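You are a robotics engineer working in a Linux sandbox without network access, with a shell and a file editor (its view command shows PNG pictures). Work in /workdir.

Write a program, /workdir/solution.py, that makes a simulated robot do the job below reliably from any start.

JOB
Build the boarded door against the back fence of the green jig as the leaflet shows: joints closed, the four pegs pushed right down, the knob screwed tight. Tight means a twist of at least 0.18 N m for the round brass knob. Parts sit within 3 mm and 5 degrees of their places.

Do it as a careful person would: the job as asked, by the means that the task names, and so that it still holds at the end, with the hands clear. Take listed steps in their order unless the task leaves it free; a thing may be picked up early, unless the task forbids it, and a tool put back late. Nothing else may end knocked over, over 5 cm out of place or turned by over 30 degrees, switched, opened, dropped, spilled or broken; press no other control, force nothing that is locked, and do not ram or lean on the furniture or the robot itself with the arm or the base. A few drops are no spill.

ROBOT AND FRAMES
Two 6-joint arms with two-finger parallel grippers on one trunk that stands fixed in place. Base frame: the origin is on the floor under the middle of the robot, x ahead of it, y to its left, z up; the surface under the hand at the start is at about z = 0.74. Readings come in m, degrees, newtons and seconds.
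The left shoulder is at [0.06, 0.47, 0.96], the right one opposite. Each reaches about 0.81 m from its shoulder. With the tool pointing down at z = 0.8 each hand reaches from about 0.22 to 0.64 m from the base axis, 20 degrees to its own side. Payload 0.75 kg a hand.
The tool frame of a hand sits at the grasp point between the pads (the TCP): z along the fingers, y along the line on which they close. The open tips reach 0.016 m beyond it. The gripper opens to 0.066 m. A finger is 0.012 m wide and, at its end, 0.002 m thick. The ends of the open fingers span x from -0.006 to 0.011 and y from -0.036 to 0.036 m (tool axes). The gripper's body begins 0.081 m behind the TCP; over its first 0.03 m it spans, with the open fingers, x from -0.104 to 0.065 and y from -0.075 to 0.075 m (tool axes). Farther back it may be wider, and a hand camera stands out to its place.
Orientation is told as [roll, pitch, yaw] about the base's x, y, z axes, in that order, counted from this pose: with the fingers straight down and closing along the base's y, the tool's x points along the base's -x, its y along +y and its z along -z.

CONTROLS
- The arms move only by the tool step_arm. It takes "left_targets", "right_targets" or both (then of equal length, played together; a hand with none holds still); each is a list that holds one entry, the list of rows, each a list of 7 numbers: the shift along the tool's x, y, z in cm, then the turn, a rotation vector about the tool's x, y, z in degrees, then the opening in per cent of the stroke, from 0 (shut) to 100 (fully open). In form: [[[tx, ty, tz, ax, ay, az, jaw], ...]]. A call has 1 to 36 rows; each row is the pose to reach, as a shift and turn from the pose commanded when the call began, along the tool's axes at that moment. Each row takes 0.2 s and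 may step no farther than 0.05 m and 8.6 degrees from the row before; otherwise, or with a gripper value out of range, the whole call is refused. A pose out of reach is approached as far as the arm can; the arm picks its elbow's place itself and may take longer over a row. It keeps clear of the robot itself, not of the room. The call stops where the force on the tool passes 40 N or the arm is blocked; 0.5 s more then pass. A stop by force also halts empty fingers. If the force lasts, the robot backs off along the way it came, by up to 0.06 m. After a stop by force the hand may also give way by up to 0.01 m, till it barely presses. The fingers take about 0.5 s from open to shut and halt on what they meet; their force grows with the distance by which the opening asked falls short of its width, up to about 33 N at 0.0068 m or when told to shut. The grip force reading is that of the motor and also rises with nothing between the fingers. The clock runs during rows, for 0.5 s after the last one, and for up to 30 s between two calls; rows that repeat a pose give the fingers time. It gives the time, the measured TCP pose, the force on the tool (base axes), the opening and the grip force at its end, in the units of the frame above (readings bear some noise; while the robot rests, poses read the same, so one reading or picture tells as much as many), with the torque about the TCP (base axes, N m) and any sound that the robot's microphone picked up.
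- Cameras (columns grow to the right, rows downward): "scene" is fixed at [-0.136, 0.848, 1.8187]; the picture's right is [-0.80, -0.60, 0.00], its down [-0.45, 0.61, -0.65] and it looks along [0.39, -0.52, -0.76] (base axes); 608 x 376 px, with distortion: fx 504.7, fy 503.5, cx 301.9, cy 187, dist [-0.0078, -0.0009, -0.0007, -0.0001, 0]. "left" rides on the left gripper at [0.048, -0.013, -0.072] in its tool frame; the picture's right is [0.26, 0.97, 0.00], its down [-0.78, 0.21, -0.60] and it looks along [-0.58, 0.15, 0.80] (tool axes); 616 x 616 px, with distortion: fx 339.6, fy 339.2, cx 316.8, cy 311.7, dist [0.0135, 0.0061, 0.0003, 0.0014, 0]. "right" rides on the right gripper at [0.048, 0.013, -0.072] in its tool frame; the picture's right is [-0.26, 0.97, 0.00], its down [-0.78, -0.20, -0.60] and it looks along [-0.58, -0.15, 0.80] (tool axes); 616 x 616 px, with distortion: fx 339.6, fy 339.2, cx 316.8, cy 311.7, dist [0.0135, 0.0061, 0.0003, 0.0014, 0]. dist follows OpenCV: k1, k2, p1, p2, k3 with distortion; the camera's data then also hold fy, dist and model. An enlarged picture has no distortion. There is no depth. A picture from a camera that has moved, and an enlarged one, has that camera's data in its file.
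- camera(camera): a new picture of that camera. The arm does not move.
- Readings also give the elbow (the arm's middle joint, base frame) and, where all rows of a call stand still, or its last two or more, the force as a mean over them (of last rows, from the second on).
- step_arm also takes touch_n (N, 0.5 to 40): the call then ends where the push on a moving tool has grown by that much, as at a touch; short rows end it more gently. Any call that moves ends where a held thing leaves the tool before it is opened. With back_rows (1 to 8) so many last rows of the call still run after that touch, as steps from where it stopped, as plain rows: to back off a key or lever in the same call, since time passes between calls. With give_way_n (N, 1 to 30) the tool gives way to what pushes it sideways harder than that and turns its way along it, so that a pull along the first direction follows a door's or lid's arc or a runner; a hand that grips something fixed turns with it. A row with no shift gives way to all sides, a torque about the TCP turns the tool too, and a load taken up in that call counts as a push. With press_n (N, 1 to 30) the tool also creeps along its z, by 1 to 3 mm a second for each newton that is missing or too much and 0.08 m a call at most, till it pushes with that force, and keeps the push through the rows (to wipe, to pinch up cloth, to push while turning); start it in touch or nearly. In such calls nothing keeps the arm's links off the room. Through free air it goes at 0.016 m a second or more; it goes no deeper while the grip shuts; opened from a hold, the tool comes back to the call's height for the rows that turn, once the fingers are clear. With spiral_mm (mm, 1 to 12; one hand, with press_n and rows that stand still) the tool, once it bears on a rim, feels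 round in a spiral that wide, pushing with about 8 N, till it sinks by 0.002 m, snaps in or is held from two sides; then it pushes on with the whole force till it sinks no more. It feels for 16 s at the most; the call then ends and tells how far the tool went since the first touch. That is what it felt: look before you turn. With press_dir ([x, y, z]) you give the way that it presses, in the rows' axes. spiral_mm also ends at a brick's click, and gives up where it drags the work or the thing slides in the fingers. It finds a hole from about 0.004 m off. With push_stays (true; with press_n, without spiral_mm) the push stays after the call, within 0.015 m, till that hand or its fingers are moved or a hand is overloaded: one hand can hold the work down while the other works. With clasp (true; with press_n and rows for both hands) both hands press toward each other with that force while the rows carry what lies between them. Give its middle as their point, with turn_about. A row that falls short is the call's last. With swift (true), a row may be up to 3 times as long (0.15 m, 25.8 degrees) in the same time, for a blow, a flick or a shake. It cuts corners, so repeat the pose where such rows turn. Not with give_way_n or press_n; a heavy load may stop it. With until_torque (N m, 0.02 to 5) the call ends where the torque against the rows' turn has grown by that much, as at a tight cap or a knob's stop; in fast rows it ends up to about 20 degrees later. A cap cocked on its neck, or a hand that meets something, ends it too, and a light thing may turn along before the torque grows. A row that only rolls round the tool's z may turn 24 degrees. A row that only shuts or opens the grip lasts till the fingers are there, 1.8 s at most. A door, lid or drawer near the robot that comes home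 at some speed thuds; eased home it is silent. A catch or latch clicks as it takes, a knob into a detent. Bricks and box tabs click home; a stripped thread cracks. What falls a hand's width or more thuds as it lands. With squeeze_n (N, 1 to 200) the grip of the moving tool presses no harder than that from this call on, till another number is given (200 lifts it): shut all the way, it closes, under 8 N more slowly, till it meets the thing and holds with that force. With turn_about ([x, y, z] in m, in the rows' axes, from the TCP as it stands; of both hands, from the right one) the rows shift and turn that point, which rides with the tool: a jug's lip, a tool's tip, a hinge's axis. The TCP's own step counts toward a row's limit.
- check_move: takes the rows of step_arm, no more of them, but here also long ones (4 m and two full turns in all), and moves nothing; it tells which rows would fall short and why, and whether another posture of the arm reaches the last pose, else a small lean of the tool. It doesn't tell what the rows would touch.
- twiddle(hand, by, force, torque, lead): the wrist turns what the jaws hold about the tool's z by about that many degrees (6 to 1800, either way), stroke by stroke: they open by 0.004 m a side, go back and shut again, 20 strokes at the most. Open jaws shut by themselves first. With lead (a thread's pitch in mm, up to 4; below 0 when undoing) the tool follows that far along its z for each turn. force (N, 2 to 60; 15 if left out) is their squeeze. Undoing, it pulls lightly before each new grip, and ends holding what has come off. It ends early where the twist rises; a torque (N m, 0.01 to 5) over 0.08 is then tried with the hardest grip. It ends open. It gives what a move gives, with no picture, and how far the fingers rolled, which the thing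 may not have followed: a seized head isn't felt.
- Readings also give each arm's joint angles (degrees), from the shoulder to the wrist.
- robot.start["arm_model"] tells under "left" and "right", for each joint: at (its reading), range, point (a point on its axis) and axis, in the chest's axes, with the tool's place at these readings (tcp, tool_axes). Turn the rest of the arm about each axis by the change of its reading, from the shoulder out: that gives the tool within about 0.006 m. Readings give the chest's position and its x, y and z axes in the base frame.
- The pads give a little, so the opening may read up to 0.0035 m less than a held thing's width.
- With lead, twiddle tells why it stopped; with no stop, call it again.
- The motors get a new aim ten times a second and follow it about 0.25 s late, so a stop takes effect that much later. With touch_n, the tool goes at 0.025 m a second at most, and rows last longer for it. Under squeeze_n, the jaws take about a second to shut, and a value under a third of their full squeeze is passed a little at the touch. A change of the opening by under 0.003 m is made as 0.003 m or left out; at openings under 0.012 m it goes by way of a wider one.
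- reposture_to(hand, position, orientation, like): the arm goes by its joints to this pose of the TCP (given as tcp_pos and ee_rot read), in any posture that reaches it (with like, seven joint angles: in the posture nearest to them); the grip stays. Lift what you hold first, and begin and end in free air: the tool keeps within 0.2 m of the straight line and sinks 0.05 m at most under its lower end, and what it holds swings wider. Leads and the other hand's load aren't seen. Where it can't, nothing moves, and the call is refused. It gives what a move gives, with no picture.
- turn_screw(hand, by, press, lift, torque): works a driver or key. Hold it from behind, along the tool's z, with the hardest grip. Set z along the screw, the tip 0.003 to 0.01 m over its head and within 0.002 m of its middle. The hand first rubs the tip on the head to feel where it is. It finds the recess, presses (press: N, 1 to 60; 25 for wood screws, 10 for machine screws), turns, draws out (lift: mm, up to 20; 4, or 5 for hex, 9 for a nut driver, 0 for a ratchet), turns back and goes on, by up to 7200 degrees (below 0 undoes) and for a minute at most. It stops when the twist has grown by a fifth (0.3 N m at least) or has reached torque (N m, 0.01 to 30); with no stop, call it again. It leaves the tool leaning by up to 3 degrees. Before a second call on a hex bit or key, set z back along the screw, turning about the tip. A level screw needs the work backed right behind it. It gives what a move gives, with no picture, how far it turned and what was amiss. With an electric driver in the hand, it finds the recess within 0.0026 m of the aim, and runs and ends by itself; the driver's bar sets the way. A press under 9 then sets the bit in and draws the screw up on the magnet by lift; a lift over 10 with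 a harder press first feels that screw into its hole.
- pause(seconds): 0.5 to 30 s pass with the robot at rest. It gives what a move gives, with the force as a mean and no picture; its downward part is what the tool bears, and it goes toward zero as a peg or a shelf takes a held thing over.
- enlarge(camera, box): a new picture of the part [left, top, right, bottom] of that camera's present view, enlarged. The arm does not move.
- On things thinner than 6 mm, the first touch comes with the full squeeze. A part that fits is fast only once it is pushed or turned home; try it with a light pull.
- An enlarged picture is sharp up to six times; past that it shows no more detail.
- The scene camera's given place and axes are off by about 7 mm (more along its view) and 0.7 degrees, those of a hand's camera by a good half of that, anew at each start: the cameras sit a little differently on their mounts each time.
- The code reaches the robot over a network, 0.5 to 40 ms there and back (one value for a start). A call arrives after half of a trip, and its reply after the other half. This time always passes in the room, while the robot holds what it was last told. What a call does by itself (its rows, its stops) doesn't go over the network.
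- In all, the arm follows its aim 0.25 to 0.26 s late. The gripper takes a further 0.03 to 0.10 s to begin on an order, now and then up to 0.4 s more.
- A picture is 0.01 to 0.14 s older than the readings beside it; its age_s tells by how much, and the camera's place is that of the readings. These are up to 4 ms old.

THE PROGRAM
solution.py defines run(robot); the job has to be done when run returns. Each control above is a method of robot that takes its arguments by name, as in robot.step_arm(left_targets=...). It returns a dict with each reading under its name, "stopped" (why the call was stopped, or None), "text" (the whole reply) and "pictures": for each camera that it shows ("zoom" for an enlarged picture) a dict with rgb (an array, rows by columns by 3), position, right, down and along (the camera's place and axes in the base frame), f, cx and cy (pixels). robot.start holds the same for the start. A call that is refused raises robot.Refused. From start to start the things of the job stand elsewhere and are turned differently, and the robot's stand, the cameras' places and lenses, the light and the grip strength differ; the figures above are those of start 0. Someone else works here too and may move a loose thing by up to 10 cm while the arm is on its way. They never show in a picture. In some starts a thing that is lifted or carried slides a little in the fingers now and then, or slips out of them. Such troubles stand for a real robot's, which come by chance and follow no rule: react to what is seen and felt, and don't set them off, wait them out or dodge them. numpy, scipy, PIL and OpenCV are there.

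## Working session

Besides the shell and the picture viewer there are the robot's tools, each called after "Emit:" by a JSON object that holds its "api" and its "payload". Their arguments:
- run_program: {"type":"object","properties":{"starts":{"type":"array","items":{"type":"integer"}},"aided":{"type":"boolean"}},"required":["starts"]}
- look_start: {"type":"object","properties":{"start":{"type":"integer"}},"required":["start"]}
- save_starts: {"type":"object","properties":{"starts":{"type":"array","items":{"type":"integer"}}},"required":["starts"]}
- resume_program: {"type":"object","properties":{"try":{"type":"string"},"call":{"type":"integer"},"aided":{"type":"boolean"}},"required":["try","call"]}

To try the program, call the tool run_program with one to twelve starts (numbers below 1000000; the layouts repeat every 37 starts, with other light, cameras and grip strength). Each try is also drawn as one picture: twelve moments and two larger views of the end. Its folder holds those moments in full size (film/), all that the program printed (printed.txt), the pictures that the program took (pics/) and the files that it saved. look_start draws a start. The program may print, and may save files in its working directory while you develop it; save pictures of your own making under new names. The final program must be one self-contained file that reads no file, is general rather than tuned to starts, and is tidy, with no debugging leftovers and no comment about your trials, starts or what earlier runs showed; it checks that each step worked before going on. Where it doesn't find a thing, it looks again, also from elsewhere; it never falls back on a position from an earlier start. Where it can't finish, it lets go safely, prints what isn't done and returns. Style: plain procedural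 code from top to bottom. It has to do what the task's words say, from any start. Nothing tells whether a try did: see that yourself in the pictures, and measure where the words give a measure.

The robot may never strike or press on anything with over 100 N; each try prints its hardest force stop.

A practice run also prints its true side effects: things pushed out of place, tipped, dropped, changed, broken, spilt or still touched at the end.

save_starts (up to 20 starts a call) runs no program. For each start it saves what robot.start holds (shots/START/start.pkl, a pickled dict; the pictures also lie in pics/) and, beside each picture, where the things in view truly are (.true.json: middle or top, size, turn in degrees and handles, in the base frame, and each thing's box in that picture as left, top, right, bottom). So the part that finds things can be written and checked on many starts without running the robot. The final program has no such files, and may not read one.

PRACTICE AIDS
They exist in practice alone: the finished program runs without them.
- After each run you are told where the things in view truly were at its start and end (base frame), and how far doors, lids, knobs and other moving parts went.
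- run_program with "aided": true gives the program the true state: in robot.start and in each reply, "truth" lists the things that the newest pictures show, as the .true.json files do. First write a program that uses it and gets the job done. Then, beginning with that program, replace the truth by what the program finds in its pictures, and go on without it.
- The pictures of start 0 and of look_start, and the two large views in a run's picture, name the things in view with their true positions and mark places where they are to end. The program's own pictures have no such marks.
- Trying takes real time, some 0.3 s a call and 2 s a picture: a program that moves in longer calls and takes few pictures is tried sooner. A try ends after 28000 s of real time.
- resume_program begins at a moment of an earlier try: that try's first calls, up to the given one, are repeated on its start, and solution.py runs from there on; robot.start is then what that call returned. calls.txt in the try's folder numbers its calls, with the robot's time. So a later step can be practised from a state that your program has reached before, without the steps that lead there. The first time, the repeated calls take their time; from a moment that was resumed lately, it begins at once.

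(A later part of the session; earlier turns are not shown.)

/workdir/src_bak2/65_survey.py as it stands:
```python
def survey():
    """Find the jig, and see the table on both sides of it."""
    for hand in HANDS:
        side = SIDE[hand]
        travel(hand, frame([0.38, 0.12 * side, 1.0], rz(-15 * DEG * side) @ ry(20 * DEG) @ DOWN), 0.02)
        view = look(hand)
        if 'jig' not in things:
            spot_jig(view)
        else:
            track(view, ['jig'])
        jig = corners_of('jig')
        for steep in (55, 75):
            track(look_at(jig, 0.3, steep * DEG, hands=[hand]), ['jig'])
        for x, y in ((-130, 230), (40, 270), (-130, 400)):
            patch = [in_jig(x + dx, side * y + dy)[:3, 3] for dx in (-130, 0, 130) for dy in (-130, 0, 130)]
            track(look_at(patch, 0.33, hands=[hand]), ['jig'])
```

```bash
cd /workdir && cat src/55_plan.py src/60_search.py
```

```text
# ------------------------------------------------------------------ planning

CRUISING = TABLE + 64 * MM
TIP = np.array([3.5, 0, 16]) * MM
BODY = MM * np.array(
    [(x, y, z) for x in np.linspace(-104, 65, 9) for y in np.linspace(-75, 75, 7) for z in (-81, -135)]
    + [(x, y, -64) for x in (35, 55, 72) for y in (-35, 0, 35)])
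# Until the leaflet is found, the hands keep out of this room behind the jig.
LEAFLET_ROOM = dict(normals=np.array([(-0.891, 0, 0.454), (0, 1, 0), (0, -1, 0), UP]),
                    offsets=np.array([-35, 360, 360, 260]) * MM)
PLATFORM = prism(rect(-500, 190, -900, 900), 0, 835)
TABLE_TOP = dict(normals=UP[None], offsets=np.array([TABLE]))


def tool_at(tip, yaw, lean, roll=0.0):
    """The tool's pose with the middle of its fingertips at that point."""
    axes = rz(yaw) @ rx(roll) @ ry(lean) @ DOWN
    return frame(tip - axes @ TIP, axes)


def random_axes(most_tilt):
    bearing, yaw = RANDOM.uniform(-np.pi, np.pi, 2)
    return rz(bearing) @ ry(most_tilt * RANDOM.random() ** 0.7) @ rz(yaw) @ DOWN


def finger_points(opening, shares=(0, 0.1, 0.2, 0.3, 0.4, 0.55, 0.75, 1, 1.3, 1.7)):
    return np.vstack([finger(opening, side, share) for share in shares for side in (-1, 1)])


def obstacles(ignore=()):
    """The faces of all that stands about, and where each solid's faces begin."""
    solids = [(TABLE_TOP, frame()), (PLATFORM, frame())]
    if 'jig' in things and 'leaflet' not in things:
        solids.append((LEAFLET_ROOM, pose_of('jig')))
    solids += [(solid, pose_of(name)) for name in things for solid in SHAPES[name]['solids']
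               if name not in ignore and not things[name]['held_by']]
    normals = [solid['normals'] @ pose[:3, :3].T for solid, pose in solids]
    offsets = [solid['offsets'] + n @ pose[:3, 3] for (solid, pose), n in zip(solids, normals)]
    return np.vstack(normals), np.concatenate(offsets), np.cumsum([0] + [*map(len, offsets)])[:-1]


def gaps(points, world):
    """How far each point is from the nearest obstacle."""
    normals, offsets, firsts = world
    return np.maximum.reduceat(points @ normals.T - offsets, firsts, axis=1).min(1)


def strain(hand, pose):
    """A cost that grows toward the ends of the joints' ranges."""
    q = readings_for(hand, pose)
    room = np.minimum(q - JOINT_LOW, JOINT_HIGH - q)
    return np.exp(-room / (9 * DEG)).sum() if room.min() > 0 else np.inf


def trouble_at(hand, pose, opening, world, room=2 * MM):
    """The cost of a pose: the arm's strain and the hand's lack of room."""
    cost = strain(hand, pose)
    if cost < np.inf:
        fingers = gaps(apply(pose, finger_points(opening)), world).min()
        body = gaps(apply(pose, BODY), world).min()
        cost += 0.4 * max(0, room - fingers) / MM + 0.15 * max(0, 15 * MM + room - body) / MM
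    return cost


def cheapest(options, what):
    """The option with the least cost, which comes first in each."""
    best = min(options, key=lambda option: option[0], default=[np.inf])
    if best[0] > 20:
        raise Trouble('no way to ' + what)
    return best[1:]


def distance_to(hand, pose):
    return np.abs(readings_for(hand, pose) - arms[hand]['q']) @ [1, 1, 1, 0.5, 0.5, 0.3]


def raised(pose, height):
    return shifted(pose, height * UP)


def held_by(hand):
    return [name for name in things if things[name]['held_by'] == hand]


def points_on(hand):
    """Points on a hand and on what it holds, in the tool's axes."""
    points = [finger_points(arms[hand]['opening'], (0, 0.5, 1)), BODY]
    for name in held_by(hand):
        box = [(x, y, z) for x in (-0.5, 0, 0.5) for y in (-0.5, 0.5) for z in (0, 1)]
        points.append(apply(inverse(tool_pose(hand)) @ pose_of(name), box * SHAPES[name]['size']))
    return np.vstack(points)


def cruise(hand, goal):
    """Take the tool up and over the things, until it is above a pose."""
    points, world = points_on(hand), obstacles()

    def lifted(pose):
        return raised(pose, max(0, CRUISING - apply(pose, points)[:, 2].min()))

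    if off_by(hand, lifted(tool_pose(hand))) > 5 * MM:
        go(hand, lifted(tool_pose(hand)))
    options = []
    for level, bow in ((1, 0), (1, 0.04), (1, 0.1), (0.6, 0), (0.6, 0.05), (0, 0), (0, 0.06)):
        inward = bow * unit((SHOULDER[hand] - goal[:3, 3]) * [1, 1, 0])
        path = way_to(hand, lifted(goal), 35 * MM, level,
                      lambda pose, share: lifted(shifted(pose, np.sin(np.pi * share) * inward)))
        beyond = max(np.max([JOINT_LOW - path, path - JOINT_HIGH]) - 3 * DEG, 0)
        gap = min(gaps(apply(tool_pose(hand, q), points), world).min() for q in path)
        options.append((beyond / DEG + 0.3 * max(0, 12 * MM - gap) / MM + 2 * (1 - level) + 5 * bow, path))
        if options[-1][0] < 0.6:
            break
    follow(hand, min(options, key=lambda option: option[0])[1])
    learn(hand)


def travel(hand, goal, within=4 * MM):
    """Take the tool to a pose, with the other arm at rest."""
    other = HANDS[hand == 'left']
    if off_by(other, rest_pose(other)) > 0.08:
        cruise(other, rest_pose(other))
    if off_by(hand, goal) > 0.02:
        cruise(hand, goal)
    if off_by(hand, goal) > within:
        go(hand, goal, within)


def viewpoint(hands, points, distance, steep, bearing):
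    """A hand and a pose from which its camera shows these points well."""
    world, middle, options = obstacles(), points.mean(0), []
    before = np.reshape([camera_of(glance)[:3, 3] for glance in glances[-3:]], (-1, 3))
    for hand in hands:
        arm, eye = arms[hand], mount(hand)
        for _ in range(700):
            axes = random_axes(50 * DEG)
            ray = axes @ eye[:3, :3] @ unit(np.r_[RANDOM.normal([0, 0.15], 0.15), 1])
            pose = frame(middle - distance * RANDOM.uniform(0.9, 1.2) * ray - axes @ eye[:3, 3], axes)
            cost = trouble_at(hand, pose, STROKE, world, 25 * MM)
            if cost == np.inf:
                continue
            cost += 0.3 * max(0, CRUISING - apply(pose, finger_points(STROKE, [0]))[:, 2].min()) / MM
            seen = apply(inverse(pose @ eye), points)
            cost += 5 * (1 - lookup(arm['window']['clear'], project(arm['window'], seen)).mean())
            cost += ((np.arcsin(-ray[2]) - steep) / (22 * DEG)) ** 2 + 0.25 * distance_to(hand, pose)
            cost += 0.8 * np.exp(-((before - (pose @ eye)[:3, 3]) ** 2).sum(1) / (0.4 * distance) ** 2).sum()
            if bearing is not None:
                cost += 2 * (1 + np.cos(np.arctan2(ray[1], ray[0]) - bearing))
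            options.append((cost, hand, pose))
    return cheapest(options, 'look there')


def look_at(points, distance, steep=70 * DEG, bearing=None, hands=HANDS):
    """A picture of these points, from that far, that steeply and from that side."""
    hand, pose = viewpoint(hands, np.array(points), distance, steep, bearing)
    travel(hand, pose, 0.02)
    set_jaws(hand, STROKE)
    return look(hand)


def corners_of(*names):
    return np.vstack([apply(pose_of(name), solid['corners'])
                      for name in names for solid in SHAPES[name]['solids']])


# ------------------------------------------------------------ finding things
# Glances at the table are drawn into charts, seen from above.  A chart suggests
# where a thing is, and a close look at its edges confirms that.

CELL = 2 * MM
CORNER = np.array([0.14, -0.76])
CELLS = CORNER + CELL * np.dstack(np.mgrid[:360, :780])
DOT = dict(size=np.zeros(3), solids=[prism(circle(0, 0, 2.5), 0, 1)])


def in_jig(x, y, z=0.0, yaw=0.0):
    """A pose given in millimetres and degrees in the jig's axes."""
    return pose_of('jig') @ frame(np.array([x, y, z]) * MM, rz(yaw * DEG))


def jig_place(name, point=(0, 0, 0)):
    """Where a point of a thing is, in millimetres in the jig's axes."""
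    return apply(inverse(pose_of('jig')) @ pose_of(name), np.array(point) * MM) / MM


def sight_of(glance, points):
    """The pixels of these points in a glance, and how well it shows each."""
    camera = camera_of(glance)
    seen = apply(inverse(camera), points)
    pixels, distance = project(glance, seen), np.linalg.norm(seen, axis=-1)
    steep = (camera[2, 3] - points[..., 2]) / distance
    return pixels, (lookup(glance['clear'], pixels) * ramp(steep, 0.3, 0.8)
                    * (seen[..., 2] > 0.03) * 0.33 / distance)


def fill(image, corners, value):
    hull = cv2.convexHull((16 * corners).clip(-1e5, 1e5).round().astype(np.int32))
    cv2.fillConvexPoly(image, hull, value, shift=4)


def known_solids():
    """The colour and the corners of each solid that stands on the table, the low ones first."""
    solids = [(solid['colour'] or SHAPES[name]['colour'], apply(pose_of(name), solid['corners']))
              for name in things if not things[name]['held_by'] for solid in SHAPES[name]['solids']]
    return sorted(solids, key=lambda solid: solid[1][:, 2].max())


def unexplained(colour):
    """The glances, less those parts where a known thing could pass for that colour."""
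    alike = [corners + 5 * MM * np.sign(corners - corners.mean(0)) for own, corners in known_solids()
             if own in (colour, 'fence', 'warm') or (colour == 'warm' and own != 'green')]
    rest = [dict(glance, clear=glance['clear'].copy()) for glance in glances]
    for glance in rest:
        to_camera = inverse(camera_of(glance))
        for corners in alike:
            seen = apply(to_camera, corners)
            if seen[:, 2].max() > 0.03:
                fill(glance['clear'], project(glance, seen), 0)
    return rest


def colour_at(views, colour, points):
    """From -1 to 1: do the views show that colour at these points?  0 if unseen."""
    total = weight = 0
    for view in views:
        pixels, share = sight_of(view, points)
        total = total + share * (lookup(view[colour], pixels) / np.float32(127.5) - 1)
        weight = weight + share
    return total / np.maximum(weight, 0.6)


def sweep(middle, reach):
    """Look over the table around a point until it has been seen from two sides."""
    spots = np.array([in_jig(x, y, 0)[:3, 3] for x in range(-290, 200, 40) for y in range(-570, 520, 40)
                      if x < 60 or abs(y) > 200])
    spots = spots[np.linalg.norm(spots[:, :2] - middle[:2], axis=1) < reach]
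    wanted = np.full(len(spots), 1.1) - sum(sight_of(glance, spots)[1] for glance in glances)
    for _ in range(16):
        if (wanted > 0.5).sum() <= 0.02 * len(spots):
            break
        near = np.linalg.norm(spots[:, None] - spots, axis=2) < 0.17
        left_first = 1 + 0.8 * spots[:, 1]
        patch = near[np.argmax(near @ wanted.clip(0, 1) * left_first)] & (wanted > 0)
        view = look_at(spots[patch], 0.33)
        track(view, ['jig'])
        wanted -= np.maximum(sight_of(glances[-1], spots)[1], 0.3 * patch)


def grown(image, cells):
    return cv2.dilate(image, cv2.getStructuringElement(cv2.MORPH_ELLIPSE, (2 * cells + 1,) * 2))


def relief():
    """For each cell, the height of the table or of the low things that are known there."""
    heights = np.full(CELLS.shape[:2], TABLE, np.float32)
    for _, corners in known_solids():
        if corners[:, 2].max() < TABLE + 34 * MM:
            fill(heights, (corners[:, 1::-1] - CORNER[::-1]) / CELL, corners[:, 2].max())
    return heights


def ground_at(points):
    return lookup(relief(), (points[:, 1::-1] - CORNER[::-1]) / CELL).clip(TABLE)


def chart(colour, rise):
    """Where that colour is, so high over the ground, apart from the known things."""
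    picture = colour_at(unexplained(colour), colour, np.dstack([CELLS, relief() + rise]))
    if 'jig' in things:
        x, y = (CELLS - pose_of('jig')[:2, 3]).transpose(2, 0, 1)
        picture[(x < -0.33) | (y < -0.64) | (y > 0.55)] = -1
    return picture.astype(np.float32)


def best_places(picture, shape, yaws, count):
    """The merits, places and yaws at which a shape's footprint fits a chart best."""
    half = int(max(np.linalg.norm(solid['corners'], axis=1).max() for solid in shape['solids']) / CELL) + 9
    merits, turns, places = np.full(picture.shape, -9.0), np.zeros(picture.shape), []
    for yaw in yaws:
        inside = np.zeros((2 * half + 1,) * 2, np.float32)
        for solid in shape['solids']:
            fill(inside, (solid['corners'] @ rz(yaw).T)[:, 1::-1] / CELL + half, 1)
        rim = grown(inside, 7) - grown(inside, 2)
        merit = cv2.filter2D(picture, -1, inside / inside.sum() - 0.6 * rim / rim.sum(),
                             borderType=cv2.BORDER_CONSTANT)
        turns[merit > merits] = yaw
        merits = np.maximum(merits, merit)
    for _ in range(count):
        cell = np.unravel_index(merits.argmax(), merits.shape)
        places.append((merits[cell], *CELLS[cell], turns[cell]))
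        merits[np.linalg.norm(CELLS - CELLS[cell], axis=2) < 15 * MM + 0.2 * shape['size'][0]] = -9
    return places


def flat_guesses(name):
    """Likely poses of a thing that lies flat."""
    shape = SHAPES[name]
    places = best_places(chart(shape['colour'], shape['size'][2]), shape, np.arange(0, 180, 3) * DEG, 3)
    return [frame([x, y, ground_at(np.array([[x, y]]))[0]], rz(yaw))
            for merit, x, y, yaw in places if merit > 0.4]


def upright_or_fallen(name, spot):
    """The merit and pose at which the glances best show a peg or the knob near a spot."""
    (width, _, length), colour = SHAPES[name]['size'], SHAPES[name]['colour']
    count = 5000
    tilt = np.where(RANDOM.random(count) < 0.25, 0, RANDOM.uniform(25, 110, count).clip(0, 90)) * DEG
    bearing = RANDOM.uniform(0, 2 * np.pi, count)
    axes = np.c_[np.sin(tilt) * np.cos(bearing), np.sin(tilt) * np.sin(bearing), np.cos(tilt)]
    feet = spot[:2] + RANDOM.normal(0, 0.25 * width, (count, 2))
    feet -= axes[:, :2] * RANDOM.uniform(0, length, (count, 1))
    ground = ground_at(feet)
    sunk = np.abs(ground - TABLE - 18 * MM) < MM if name in PEGS else np.zeros(count, bool)
    sunk &= tilt == 0
    feet = np.c_[feet, ground + width / 2 * np.sin(tilt) - 12 * MM * sunk]
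    shares = np.array([0.12, 0.26, 0.4, 0.54, 0.68, 0.8, 0.92, 1.25, -0.25])
    seen = colour_at(unexplained(colour), colour, feet[:, None] + length * shares[:, None] * axes[:, None])
    seen[sunk, :2] = seen[sunk, 2:4]
    across = 1.2 * width * np.c_[-np.sin(bearing), np.cos(bearing), np.zeros(count)]
    beside = colour_at(glances, colour, feet + 0.7 * length * axes + np.array([across, -across]))
    merit = seen[:, :-2].mean(1) - 0.1 * seen[:, -2:].sum(1) - 0.3 * beside.max(0) + 0.1 * (tilt == 0)
    best = np.argsort(-merit)[:8]
    best = best[axes[best] @ axes[best[0]] > 0.95]
    return merit[best[0]], frame(feet[best].mean(0), turn_between(UP, unit(axes[best].mean(0))))


def small_guesses(name):
    """Likely poses of a peg or the knob."""
    width, _, length = SHAPES[name]['size']
    spots = [place[1:3] for rise in (0.7 * length, 0.35 * length, 0.5 * width)
             for place in best_places(chart(SHAPES[name]['colour'], rise), DOT, [0], 4)]
    guesses = []
    for merit, pose in sorted((upright_or_fallen(name, np.array(spot)) for spot in spots),
                              key=lambda guess: -guess[0]):
        if merit > 0.3 and all(np.linalg.norm((pose - other)[:3, 3]) > 2 * width for other in guesses):
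            guesses.append(pose)
    return guesses[:4]


def guesses_for(name):
    """Likely poses of a thing; the rose and the knob are first sought on their block's posts."""
    guesses = []
    for x in (-30, 30) if name in ('rose', 'knob') and 'knob block' in things else ():
        pose = pose_of('knob block') @ frame([x * MM, 0, 26 * MM])
        rim = apply(pose, [(*point, SHAPES[name]['size'][2] / MM - 3) for point in circle(0, 0, 11)] * np.array(MM))
        taken = any(np.linalg.norm((pose_of(other) - pose)[:3, 3]) < 0.02 for other in ('rose', 'knob') if other in things)
        guesses.append((-1 if taken else colour_at(glances, 'warm', rim).mean(), x, pose))
    guesses = [pose for merit, _, pose in sorted(guesses, reverse=True) if merit > 0]
    return guesses + (small_guesses(name) if name in (*PEGS, 'knob') else flat_guesses(name))


def shade(view, name, points):
    """How light points of a thing are, given in millimetres; nan where they are hidden."""
    seen = apply(scene_in(view, [name])[0][1], np.reshape(points, (-1, 3)) * MM)
    pixels = project(view, seen)
    shown = (lookup(view['clear'], pixels) > 0.9) & (cast(seen, scene_in(view, things))[0] > 1)
    light = np.log(lookup(view['rgb'], pixels).clip(0).mean(1) + 3)
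    return np.where(shown, light, np.nan).reshape(np.shape(points)[:-1])


def typical(values):
    return np.nanmedian(values) if np.isfinite(values).mean() > 0.3 else 0.0


def side_evidence(view, name):
    """Above zero where the view shows the holes or the groove on the side they are drawn on."""
    if 'stile' in name:
        mirrored, holes = shade(view, name, [[(x + dx, y, 20) for x in (-110, 110) for dx in (-2, 0, 2)]
                                             for y in (-6, 6)])
        return typical(mirrored - holes)
    side = np.sign(inverse(scene_in(view, [name])[0][1])[1, 3])
    top, lip, groove = shade(view, name, [[(x, 20 * side, z) for x in range(-50, 51, 5)]
                                          for z in (17.5, 15, 11.8)])
    return side * (typical(lip - groove) - 0.045) if np.isfinite(top + groove).mean() > 0.3 else 0.0


def turn_round(name, turn, doubt):
    anchor(name, pose_of(name) @ turn, doubt)


def find_side(name, view):
    """Turn the drawing of a stile or a rail the way the part itself lies."""
    evidence = side_evidence(view, name) if 'stile' in name else 0.0
    for count, side in enumerate((1, -1, 1, -1)):
        if abs(evidence) > 0.15 or (count == 2 and abs(evidence) > 0.05):
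            break
        face = apply(pose_of(name), [(x * MM, 20 * side * MM, 15 * MM) for x in (-60, 0, 60)])
        view = (look_at(face, 0.17, 35 * DEG, heading(pose_of(name)) + side * np.pi / 2)
                if 'rail' in name else look_at(corners_of(name), 0.22))
        if track(view, [name]):
            evidence += side_evidence(view, name)
    note('side', name, evidence * 100, count)
    if evidence < 0:
        turn_round(name, frame(axes=rz(np.pi)), lying(1.5, 1))


def find_point(name):
    """Turn the drawing of a fallen peg end for end if that fits it better."""
    swap, doubt, evidence = frame(SHAPES[name]['size'] * UP, rx(np.pi)), spread(1.5, 2), 0.0
    for _ in range(3):
        view = look_at(corners_of(name), 0.13, 60 * DEG)
        for sign in (1, -1):
            evidence += sign * measure(view, [name])['found'][0]
            turn_round(name, swap, doubt)
        if abs(evidence) > 0.2:
            break
    note('point', name, evidence * 100)
    if evidence < 0:
        turn_round(name, swap, doubt)


def confirm_flat(name, guess):
    """Look closely at a guess: is the thing there, flat or propped up on something?"""
    anchor(name, guess, lying(5, 2.5))
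    for _ in range(2):
        view = look_at(corners_of(name), 0.12 + 0.4 * SHAPES[name]['size'][0], 65 * DEG)
        track(view, [other for other in things if other != name])
        if track_best(view, name, [(guess, lying(5, 2.5)), (raised(guess, 6 * MM), spread(7, np.array([8, 5, 4])))], 0.65):
            break
    else:
        return False
    if things[name]['pose'][2, 3] > guess[2, 3] and not track(look_at(corners_of(name), 0.2), [name]):
        return False
    if 'stile' in name or 'rail' in name:
        find_side(name, view)
    return True


def ways_to_lie(name, guess):
    """Poses and doubts to try for a small thing; a fallen one may point any way."""
    if guess[2, 2] > 0.99:
        return [(guess, lying(3, 0))]
    middle = frame(apply(guess, SHAPES[name]['size'] * UP / 2))
    return [(middle @ frame(axes=rz(turn * DEG)) @ inverse(middle) @ guess, spread(3, np.array([10, 10, 0])))
            for turn in ([0] if name in PEGS else [0, 180, 45, 225, -45, 135, 90, -90])]


def confirm_small(name, guess):
    """Look at a guess from several sides: do two of the views show the thing there?"""
    middle, hits = apply(guess, SHAPES[name]['size'] * UP / 2), 0
    for count in range(4):
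        view = look_at(middle + 20 * MM * np.r_[np.eye(3), -np.eye(3)], 0.15, 55 * DEG)
        track(view, [other for other in things if other != name])
        if hits:
            hits += len(track(view, [name], 0.7))
        else:
            things.pop(name, None)
            merit, guess = upright_or_fallen(name, middle) if name in PEGS else (1, guess)
            anchor(name, guess, lying(3, 0))
            hits += merit > 0.3 and track_best(view, name, ways_to_lie(name, guess), 0.7)
        if hits == 2 and name in PEGS and guess[2, 2] < 0.99:
            find_point(name)
        if hits == 2 or hits < count:
            break
    return hits == 2


def find(name):
    """Find a thing: in the latest glances, else near where it last was, else anywhere."""
    lost = name in things
    middle = pose_of(name if lost else 'jig')[:3, 3]
    for reach in (0.2, 0.35, 2) if lost else (0, 2, 2):
        things.pop(name, None)
        if reach:
            glances.clear()
            sweep(middle, reach)
        for guess in guesses_for(name):
            if (confirm_small if name in (*PEGS, 'rose', 'knob') else confirm_flat)(name, guess):
                return
            del things[name]
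    raise Trouble('the %s cannot be found' % name)


def find_again(name):
    """Find a thing that may not be where it was; its block may have been moved with it."""
    if name in BARS and name in things and pose_of(name)[2, 3] < PLATE + 3 * MM:
        view = look_at(corners_of(name), 0.24)
        track(view, ['jig'])
        if track_best(view, name, [(None, lying(2, 1)), (None, lying(6, 5))], 0.75):
            return
    block = 'peg block' if name in PEGS else 'knob block' if name in ('rose', 'knob') else None
    lost = [name]
    if block in things and not track(look_at(corners_of(block), 0.2), [block]):
        to_block = inverse(pose_of(block))
        riders = [other for other in (*PEGS, 'knob', 'rose') if other in things
                  and np.all(np.abs(to_block @ pose_of(other))[:2, 3] < SHAPES[block]['size'][:2] / 2)]
        for rider in riders:
            del things[rider]
        lost = [block] + riders + lost * (name not in riders)
    for other in lost:
        find(other)
```

```bash
cd /workdir && cat src/65_survey.py src/70_bars.py
```

```text
def find_jig():
    plate = dict(SHAPES['jig'], solids=[prism(rect(-265, 0, -140, 140), 0, 1)])
    for hand in HANDS:
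        for x, y, z in ((0.38, 0.12, 1.0), (0.34, 0.2, 1.08), (0.4, 0.05, 1.05)):
            travel(hand, frame([x, y * SIDE[hand], z], rz(-15 * DEG * SIDE[hand]) @ ry(20 * DEG) @ DOWN), 0.02)
            view = look(hand)
            if hand == 'left' or 'jig' not in things:
                _, x, y, _ = best_places(chart('green', PLATE - TABLE), plate, [0], 1)[0]
                anchor('jig', frame([x, y, PLATE]), lying(25, 2))
                if not track(view, ['jig'], 0.65):
                    del things['jig']
                    continue
            elif not track(view, ['jig'], 0.65):
                continue
            for steep in (55, 75):
                track(look_at(corners_of('jig'), 0.3, steep * DEG, hands=[hand]), ['jig'])
            break
    if 'jig' not in things:
        raise Trouble('the jig cannot be found')


def find_leaflet():
    """Find the leaflet behind the jig, to keep clear of it."""
    picture = np.minimum(1, 2.5 * chart('warm', 12 * MM) + 1.5)
    x, y = (CELLS - pose_of('jig')[:2, 3]).transpose(2, 0, 1)
    picture[(x < 0.02) | (x > 0.18) | (np.abs(y) > 0.4)] = 0
    _, x, y, yaw = best_places(picture, SHAPES['leaflet'], np.arange(-14, 15) * DEG, 1)[0]
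    guess = frame([x, y, TABLE], rz(yaw))
    for _ in range(3):
        things.pop('leaflet', None)
        view = look_at(apply(guess, [(0, y, 0) for y in (-0.24, -0.18, 0, 0.18, 0.24)]), 0.36, 50 * DEG)
        track(view, list(things))
        anchor('leaflet', guess, spread(np.array([10, 30, 0.1]), np.array([0.05, 0.05, 1.5])))
        if track(view, ['leaflet'], 0.55):
            break


def swap_names(one, other):
    poses = pose_of(one), pose_of(other)
    anchor(one, poses[1], lying(2, 1))
    anchor(other, poses[0], lying(2, 1))


def survey():
    """Find the jig and all that stands about it."""
    find_jig()
    sweep(pose_of('jig')[:3, 3], 2)
    for name in list(SHAPES)[1:]:
        find_leaflet() if name == 'leaflet' else find(name)
    stud = [colour_at(glances, 'wood', apply(pose_of(name), np.outer([26, 29, 32], UP) * MM)).mean()
            for name in ('plain stile', 'studded stile')]
    note('stud', np.array(stud) * 100)
    if stud[0] < stud[1]:
        swap_names('plain stile', 'studded stile')
    for one, other in (('left rail', 'right rail'), ('first pale board', 'last pale board')):
        if jig_place(one)[1] < jig_place(other)[1]:
            swap_names(one, other)


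# ----------------------------------------------------------- picking things up

def plan_grip(name, grips, routes, hands=HANDS):
    """The hand, grip and opening that suit the thing's place and one of the routes."""
    world, pose, options = obstacles([name]), pose_of(name), []
    for hand in hands:
        for cost, grip, openings in grips:
            if strain(hand, pose @ grip) == np.inf:
                continue
            here, opening = min((trouble_at(hand, pose @ grip, opening, world) + extra, opening)
                                for extra, opening in openings)
            there, route = min((sum(trouble_at(hand, place @ grip, openings[-1][1], world)
                                    for place in route), i) for i, route in enumerate(routes))
            options.append((cost + here + there, hand, grip, opening, route))
    return cheapest(options, 'take the ' + name)


def bar_grips(name):
    """Grips across a bar: along it, leaning along it, and either way round."""
    best = 48 * SIDE[name.split()[0]] if 'rail' in name else 0
    openings = [(0, 58 * MM), (0.2, 53 * MM), (0.6, 49 * MM), (1.2, 46 * MM)]
    return [(((along - best) / 35) ** 2 + (lean / 35) ** 2,
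             tool_at(np.array([along, 0, 6.5 + abs(lean) / 20]) * MM, yaw, lean * DEG), openings)
            for along in ([best] if best else range(-45, 46, 15))
            for lean in range(-35, 36, 7) for yaw in (0, np.pi)]


def close_on(hand, name):
    """Shut the jaws on a thing, and make sure that they stop at its width."""
    set_jaws(hand, 0)
    call('pause', seconds=0.5)
    if not -4.5 * MM < arms[hand]['opening'] - SHAPES[name]['size'][1] < 2 * MM:
        raise Trouble('the fingers missed the ' + name)
    pose = inverse(tool_pose(hand)) @ pose_of(name)
    pose[1, 3] -= apply(pose, SHAPES[name]['size'][2] * 0.7 * UP)[1]
    anchor(name, tool_pose(hand) @ pose, spread(1.2, 1.5), hand)
    things[name]['taken_from'] = pose_of(name)


def see_in_hand(view, name):
    """Measure a held thing, allowing for its having slid in the fingers."""
    doubts = [spread(0.2, 0.3), spread(2, 4), spread(np.array([SHAPES[name]['size'][0] * 50 + 3, 4, 4]), 10)]
    if not track_best(view, name, [(None, doubt) for doubt in doubts]):
        raise Trouble('the %s is not seen in the hand' % name)


def let_go(hand, name, opening, doubt):
    pose = pose_of(name)
    set_jaws(hand, opening)
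    anchor(name, pose, doubt)


def lay_flat(name, height, doubt):
    pose = pose_of(name)
    anchor(name, frame([*pose[:2, 3], height], rz(heading(pose))), doubt)


# ------------------------------------------------------------------- the bars
# For each: its place and yaws in the jig, the x from which it comes in, the x at
# which it is set down before its joint, and how far the hand can slide it.

BARS = {
    'plain stile': dict(x=-20, y=0, yaws=[90], start=-172, down=-105, held=-37),
    'left rail': dict(x=-100, y=110, yaws=[180], start=-165, down=-135, held=-100),
    'right rail': dict(x=-100, y=-110, yaws=[0], start=-165, down=-135, held=-100),
    'first pale board': dict(x=-60, y=0, yaws=[90, -90], start=-216, down=-186, held=-77),
    'dark board': dict(x=-100, y=0, yaws=[90, -90], start=-216, down=-186, held=-117),
    'last pale board': dict(x=-140, y=0, yaws=[90, -90], start=-216, down=-186, held=-157),
    'studded stile': dict(x=-180, y=0, yaws=[-90], start=-226, down=-218, held=-196),
}
# Forces, ahead and toward the arm's own side, that may ease a bar off a chamfer.
NUDGES = [(2, 1.5), (3, 3), (3, -1.5), (4, 3), (4, -4), (6, 5), (6, -3)]
AHEAD, LEFT = np.eye(3)[:2]


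def built_before(name):
    return list(BARS)[:list(BARS).index(name)]


def lane(name):
    """The y in the jig at which a bar meets those that are already there."""
    if name == 'plain stile':
        return 0.0
    if 'rail' in name:
        return BARS[name]['y'] + jig_place('plain stile')[1]
    return (jig_place('left rail', (60, 0, 0))[1] + jig_place('right rail', (-60, 0, 0))[1]) / 2


def take_bar(name):
    bar = BARS[name]
    routes = [[in_jig(x, lane(name), 0, yaw) for x in (bar['start'], bar['down'] + 17)]
              for yaw in bar['yaws']]
    hand, grip, opening, route = plan_grip(name, bar_grips(name), routes)
    travel(hand, raised(pose_of(name) @ grip, 45 * MM))
    set_jaws(hand, opening)
    view = look(hand)
    track(view, [other for other in things if other != name])
    if not track_loose(view, name):
        raise Trouble('the %s is not there' % name)
    go(hand, raised(pose_of(name) @ grip, 20 * MM), 1.2 * MM)
    go(hand, pose_of(name) @ grip, 2 * MM, 12 * MM)
    close_on(hand, name)
    return hand, bar['yaws'][route]


def holding_at(hand, name, place):
    """The tool's pose that brings a held thing to that place."""
    return place @ inverse(pose_of(name)) @ tool_pose(hand)


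def skew_of(name):
    """By how many degrees a bar is turned from the way it belongs, and that yaw."""
    return min(((wrap(heading(pose_of(name)) - heading(in_jig(0, 0, 0, yaw))) / DEG, yaw)
                for yaw in BARS[name]['yaws']), key=lambda pair: abs(pair[0]))


def engaged(name):
    """Whether a bar lies in its lane and has entered its joint."""
    x, y, z = jig_place(name)
    return x > BARS[name]['down'] + 12 and abs(y - lane(name)) < 6 and abs(z) < 3 and abs(skew_of(name)[0]) < 9


def in_lane(hand, name, x, aside=0.0, z=-1.0, skew=0.0):
    """The tool's pose that brings a held bar to that x in its lane."""
    return holding_at(hand, name, in_jig(x, lane(name) + aside, z, skew_of(name)[1] + skew))


def draw_out(hand, name):
    """Free a held bar that is caught in its lane; a wedged board is turned on until it is loose."""
    (x, y, z), skew = jig_place(name), skew_of(name)[0]
    if BARS[name]['down'] < x < 0 and abs(y - lane(name)) < 15 and abs(z) < 3 and abs(skew) < 30:
        wedged = 'board' in name and abs(skew) > 9
        glide(hand, in_lane(hand, name, x - 40, 0, 0, 38 * np.sign(skew)) if wedged
              else in_lane(hand, name, BARS[name]['down'] - 3, z=0), 4 * MM)


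def lay_in_lane(hand, name, yaw, bias):
    """Set a held bar down before its joint, and take it again lying flat."""
    bar, fixed = BARS[name], ['jig'] + built_before(name)
    for height in (36, 12):
        travel(hand, holding_at(hand, name, in_jig(bar['start'], lane(name), height, yaw)), 3 * MM)
        view = look(hand)
        track(view, fixed)
        see_in_hand(view, name)
    go(hand, in_lane(hand, name, bar['start'], bias, 4), 1.2 * MM)
    glide(hand, in_lane(hand, name, bar['down'], bias, 3), 8 * MM)
    glide(hand, in_lane(hand, name, bar['down'], bias, 0.5), 3 * MM)
    let_go(hand, name, 46 * MM, lying(1.5, 1))
    lay_flat(name, PLATE, lying(1.5, 1))
    track(look(hand), fixed + [name])
    close_on(hand, name)
    note('down', jig_place(name) - [0, lane(name), 0])


def slide_in(hand, name, bias):
    """Slide a held bar into its joint as far as the hand can go, and let go."""
    bar, stalls = BARS[name], 0
    deepest = max([x for x in np.arange(bar['held'], bar['down'], -5)
                   if strain(hand, in_lane(hand, name, x)) < 1.2] + [bar['down'] + 17])
    while jig_place(name)[0] < deepest - 2.5 and stalls <= len(NUDGES):
        x, y, _ = jig_place(name)
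        entering = x < bar['down'] + 10
        aim = min(deepest, x + (4 if stalls else 14 if entering else 32))
        if stalls:
            ahead, aside = NUDGES[stalls - 1]
            glide(hand, in_lane(hand, name, aim, y - lane(name)), MM, ahead * AHEAD + aside * SIDE[hand] * LEFT)
        else:
            glide(hand, in_lane(hand, name, aim, bias * entering), 5 * MM, AHEAD)
        note('stroke', stalls, aim, jig_place(name) - [0, lane(name), 0], arms[hand]['force'])
        stalls = stalls + 1 if jig_place(name)[0] < x + 0.7 * (aim - x) else 0
    if not engaged(name):
        glide(hand, in_lane(hand, name, bar['down']), 3 * MM)
    elif 'rail' in name:
        glide(hand, in_lane(hand, name, jig_place(name)[0] + 2), MM, 10 * AHEAD)
    glide(hand, in_lane(hand, name, jig_place(name)[0], 2 * np.sign(bar['y'])), MM)
    let_go(hand, name, 47 * MM, lying(1.5, 1))
    lay_flat(name, PLATE, lying(2, 1))
    go(hand, raised(tool_pose(hand), 35 * MM))


def plan_push(name, start, end, top, square):
    """The hand, opening and poses for a push; two spread fingertips keep a bar square."""
    world, options = obstacles([name]), []
    for hand in HANDS:
        for count in range(400):
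            opening = 62 * MM * (square and count < 100)
            axes = (rz(heading(pose_of('jig'))) @ ry(RANDOM.uniform(-42, 42) * DEG) @ rz(count * np.pi) @ DOWN
                    if opening else random_axes(42 * DEG))
            tips = finger_points(opening, np.linspace(0, 0.8, 17)) @ axes.T
            lift = 6.5 * MM - tips[:, 2].min()
            low = tips[tips[:, 2] + lift < top * MM]
            nose = low[low[:, 0] > low[:, 0].max() - MM].mean(0) * [1, not opening, 0]
            poses = [frame(in_jig(x, start[1])[:3, 3] + lift * UP - nose, axes)
                     for x in (start[0] - 8, end)]
            cost = trouble_at(hand, poses[0], opening, world) + strain(hand, poses[1])
            cost += 2 * axes[0, 1] ** 2 + ((axes[0, 2] - 0.3) / 0.4) ** 2 + 5 * (square and not opening)
            cost += 2 * axes[1, 2] ** 2 + 0.3 * distance_to(hand, poses[0])
            options.append((cost, hand, opening, *poses))
    return cheapest(options, 'push the ' + name)


def push(name, start, end, top, squeeze, square=False):
    """Push a bar at a point of its near face, in jig millimetres; gives how far it fell short."""
    hand, opening, behind, home = plan_push(name, start, end, top, square)
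    travel(hand, raised(behind, 25 * MM))
    set_jaws(hand, opening)
    go(hand, behind, 2 * MM, 12 * MM)
    short = home[0, 3] - tool_pose(hand)[0, 3]
    for rest in np.arange(short - 30 * MM, -35 * MM, -25 * MM).clip(-1.5 * MM):
        glide(hand, shifted(home, -rest * AHEAD), 6 * MM, AHEAD)
        short = home[0, 3] - tool_pose(hand)[0, 3]
        note('push', hand, opening / MM, (tool_pose(hand)[:3, 3] - home[:3, 3]) / MM, arms[hand]['force'])
        if rest < 0 or short > rest + 9 * MM:
            break
    if squeeze and short < 6 * MM:
        glide(hand, shifted(home, (3 * MM - short) * AHEAD), MM, squeeze * AHEAD)
        note('squeeze', hand, (tool_pose(hand)[:3, 3] - home[:3, 3]) / MM, arms[hand]['force'])
        short = home[0, 3] - tool_pose(hand)[0, 3]
    glide(hand, shifted(tool_pose(hand), -8 * MM * AHEAD), 4 * MM)
    go(hand, raised(tool_pose(hand), 30 * MM), 4 * MM)
    return short / MM


def inspect(name):
    """Measure a bar that is in the jig, together with those that are there before it."""
    names = built_before(name) + [name]
    for other in names:
        loosen(other, lying(1, 0.5))
    for _ in range(3):
        view = look_at(corners_of(*names), 0.26)
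        seen = track(view, ['jig'] + names, 0.7)
        seen += [other for other in names if other not in seen and track_loose(view, other)]
        if name in seen:
            return
    raise Trouble('the %s is not where it was put' % name)


def shortfalls(name):
    """How far from home a cross bar is 70 mm to the left and to the right of its middle."""
    places = np.array([jig_place(name, (along, 0, 0)) for along in (-70, 70)])
    return BARS[name]['x'] - places[np.argsort(-places[:, 1]), 0]


def seat_bar(name):
    """Push a cross bar home: at its middle while it is square, else at the end that lags."""
    bar, top = BARS[name], SHAPES[name]['size'][2] / MM
    for _ in range(8):
        short = shortfalls(name)
        if short.max() < 1.5:
            return
        if not engaged(name):
            break
        side = np.sign(short[0] - short[1]) * (np.ptp(short) > min(6, short.min() + 1))
        behind, goal = (short.max(), max(0, short.min() - 3)) if side else (short.mean() + np.ptp(short) / 4, 0)
        left = goal + max(0, push(name, (bar['x'] - 20 - behind, lane(name) + 70 * side),
                                  bar['x'] - 20 - goal, top, 0 if goal > 2 else 12, not side))
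        short = np.array([short[0] if side < 0 else left, short[1] if side > 0 else left])
        anchor(name, in_jig(bar['x'] - short.mean(), lane(name), 0,
                            skew_of(name)[1] + (short[0] - short[1]) / 140 / DEG), lying(2, 1.5))
        inspect(name)
        note('seat', side, behind, goal, left, '->', shortfalls(name))
    raise Trouble('the %s does not go home' % name)


def seat_rail(name):
    """Push a rail home by its free tenon."""
    for _ in range(4):
        x, y, _ = jig_place(name)
        note('rail', x - jig_place('plain stile')[0], y - lane(name))
        if x > BARS[name]['x'] - 1.5:
            return
        if not engaged(name):
            break
        left = push(name, (x - 90, y), BARS[name]['x'] - 90, 13, 12)
        anchor(name, in_jig(BARS[name]['x'] - max(0, left), y, 0, skew_of(name)[1]), lying(2, 1.5))
        inspect(name)
    raise Trouble('the %s does not go home' % name)


def fit_bar(name):
    """An arm gives way easily only toward the other arm, so a bar that enters between
    the rails is kept a little to the arm's own side, where a chamfer can guide it."""
    if not engaged(name):
        hand, yaw = take_bar(name)
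        bias = SIDE[hand] * (1.2 if len(built_before(name)) > 2 else 0)
        draw_out(hand, name)
        lay_in_lane(hand, name, yaw, bias)
        slide_in(hand, name, bias)
    inspect(name)
    (seat_rail if 'rail' in name else seat_bar)(name)
```

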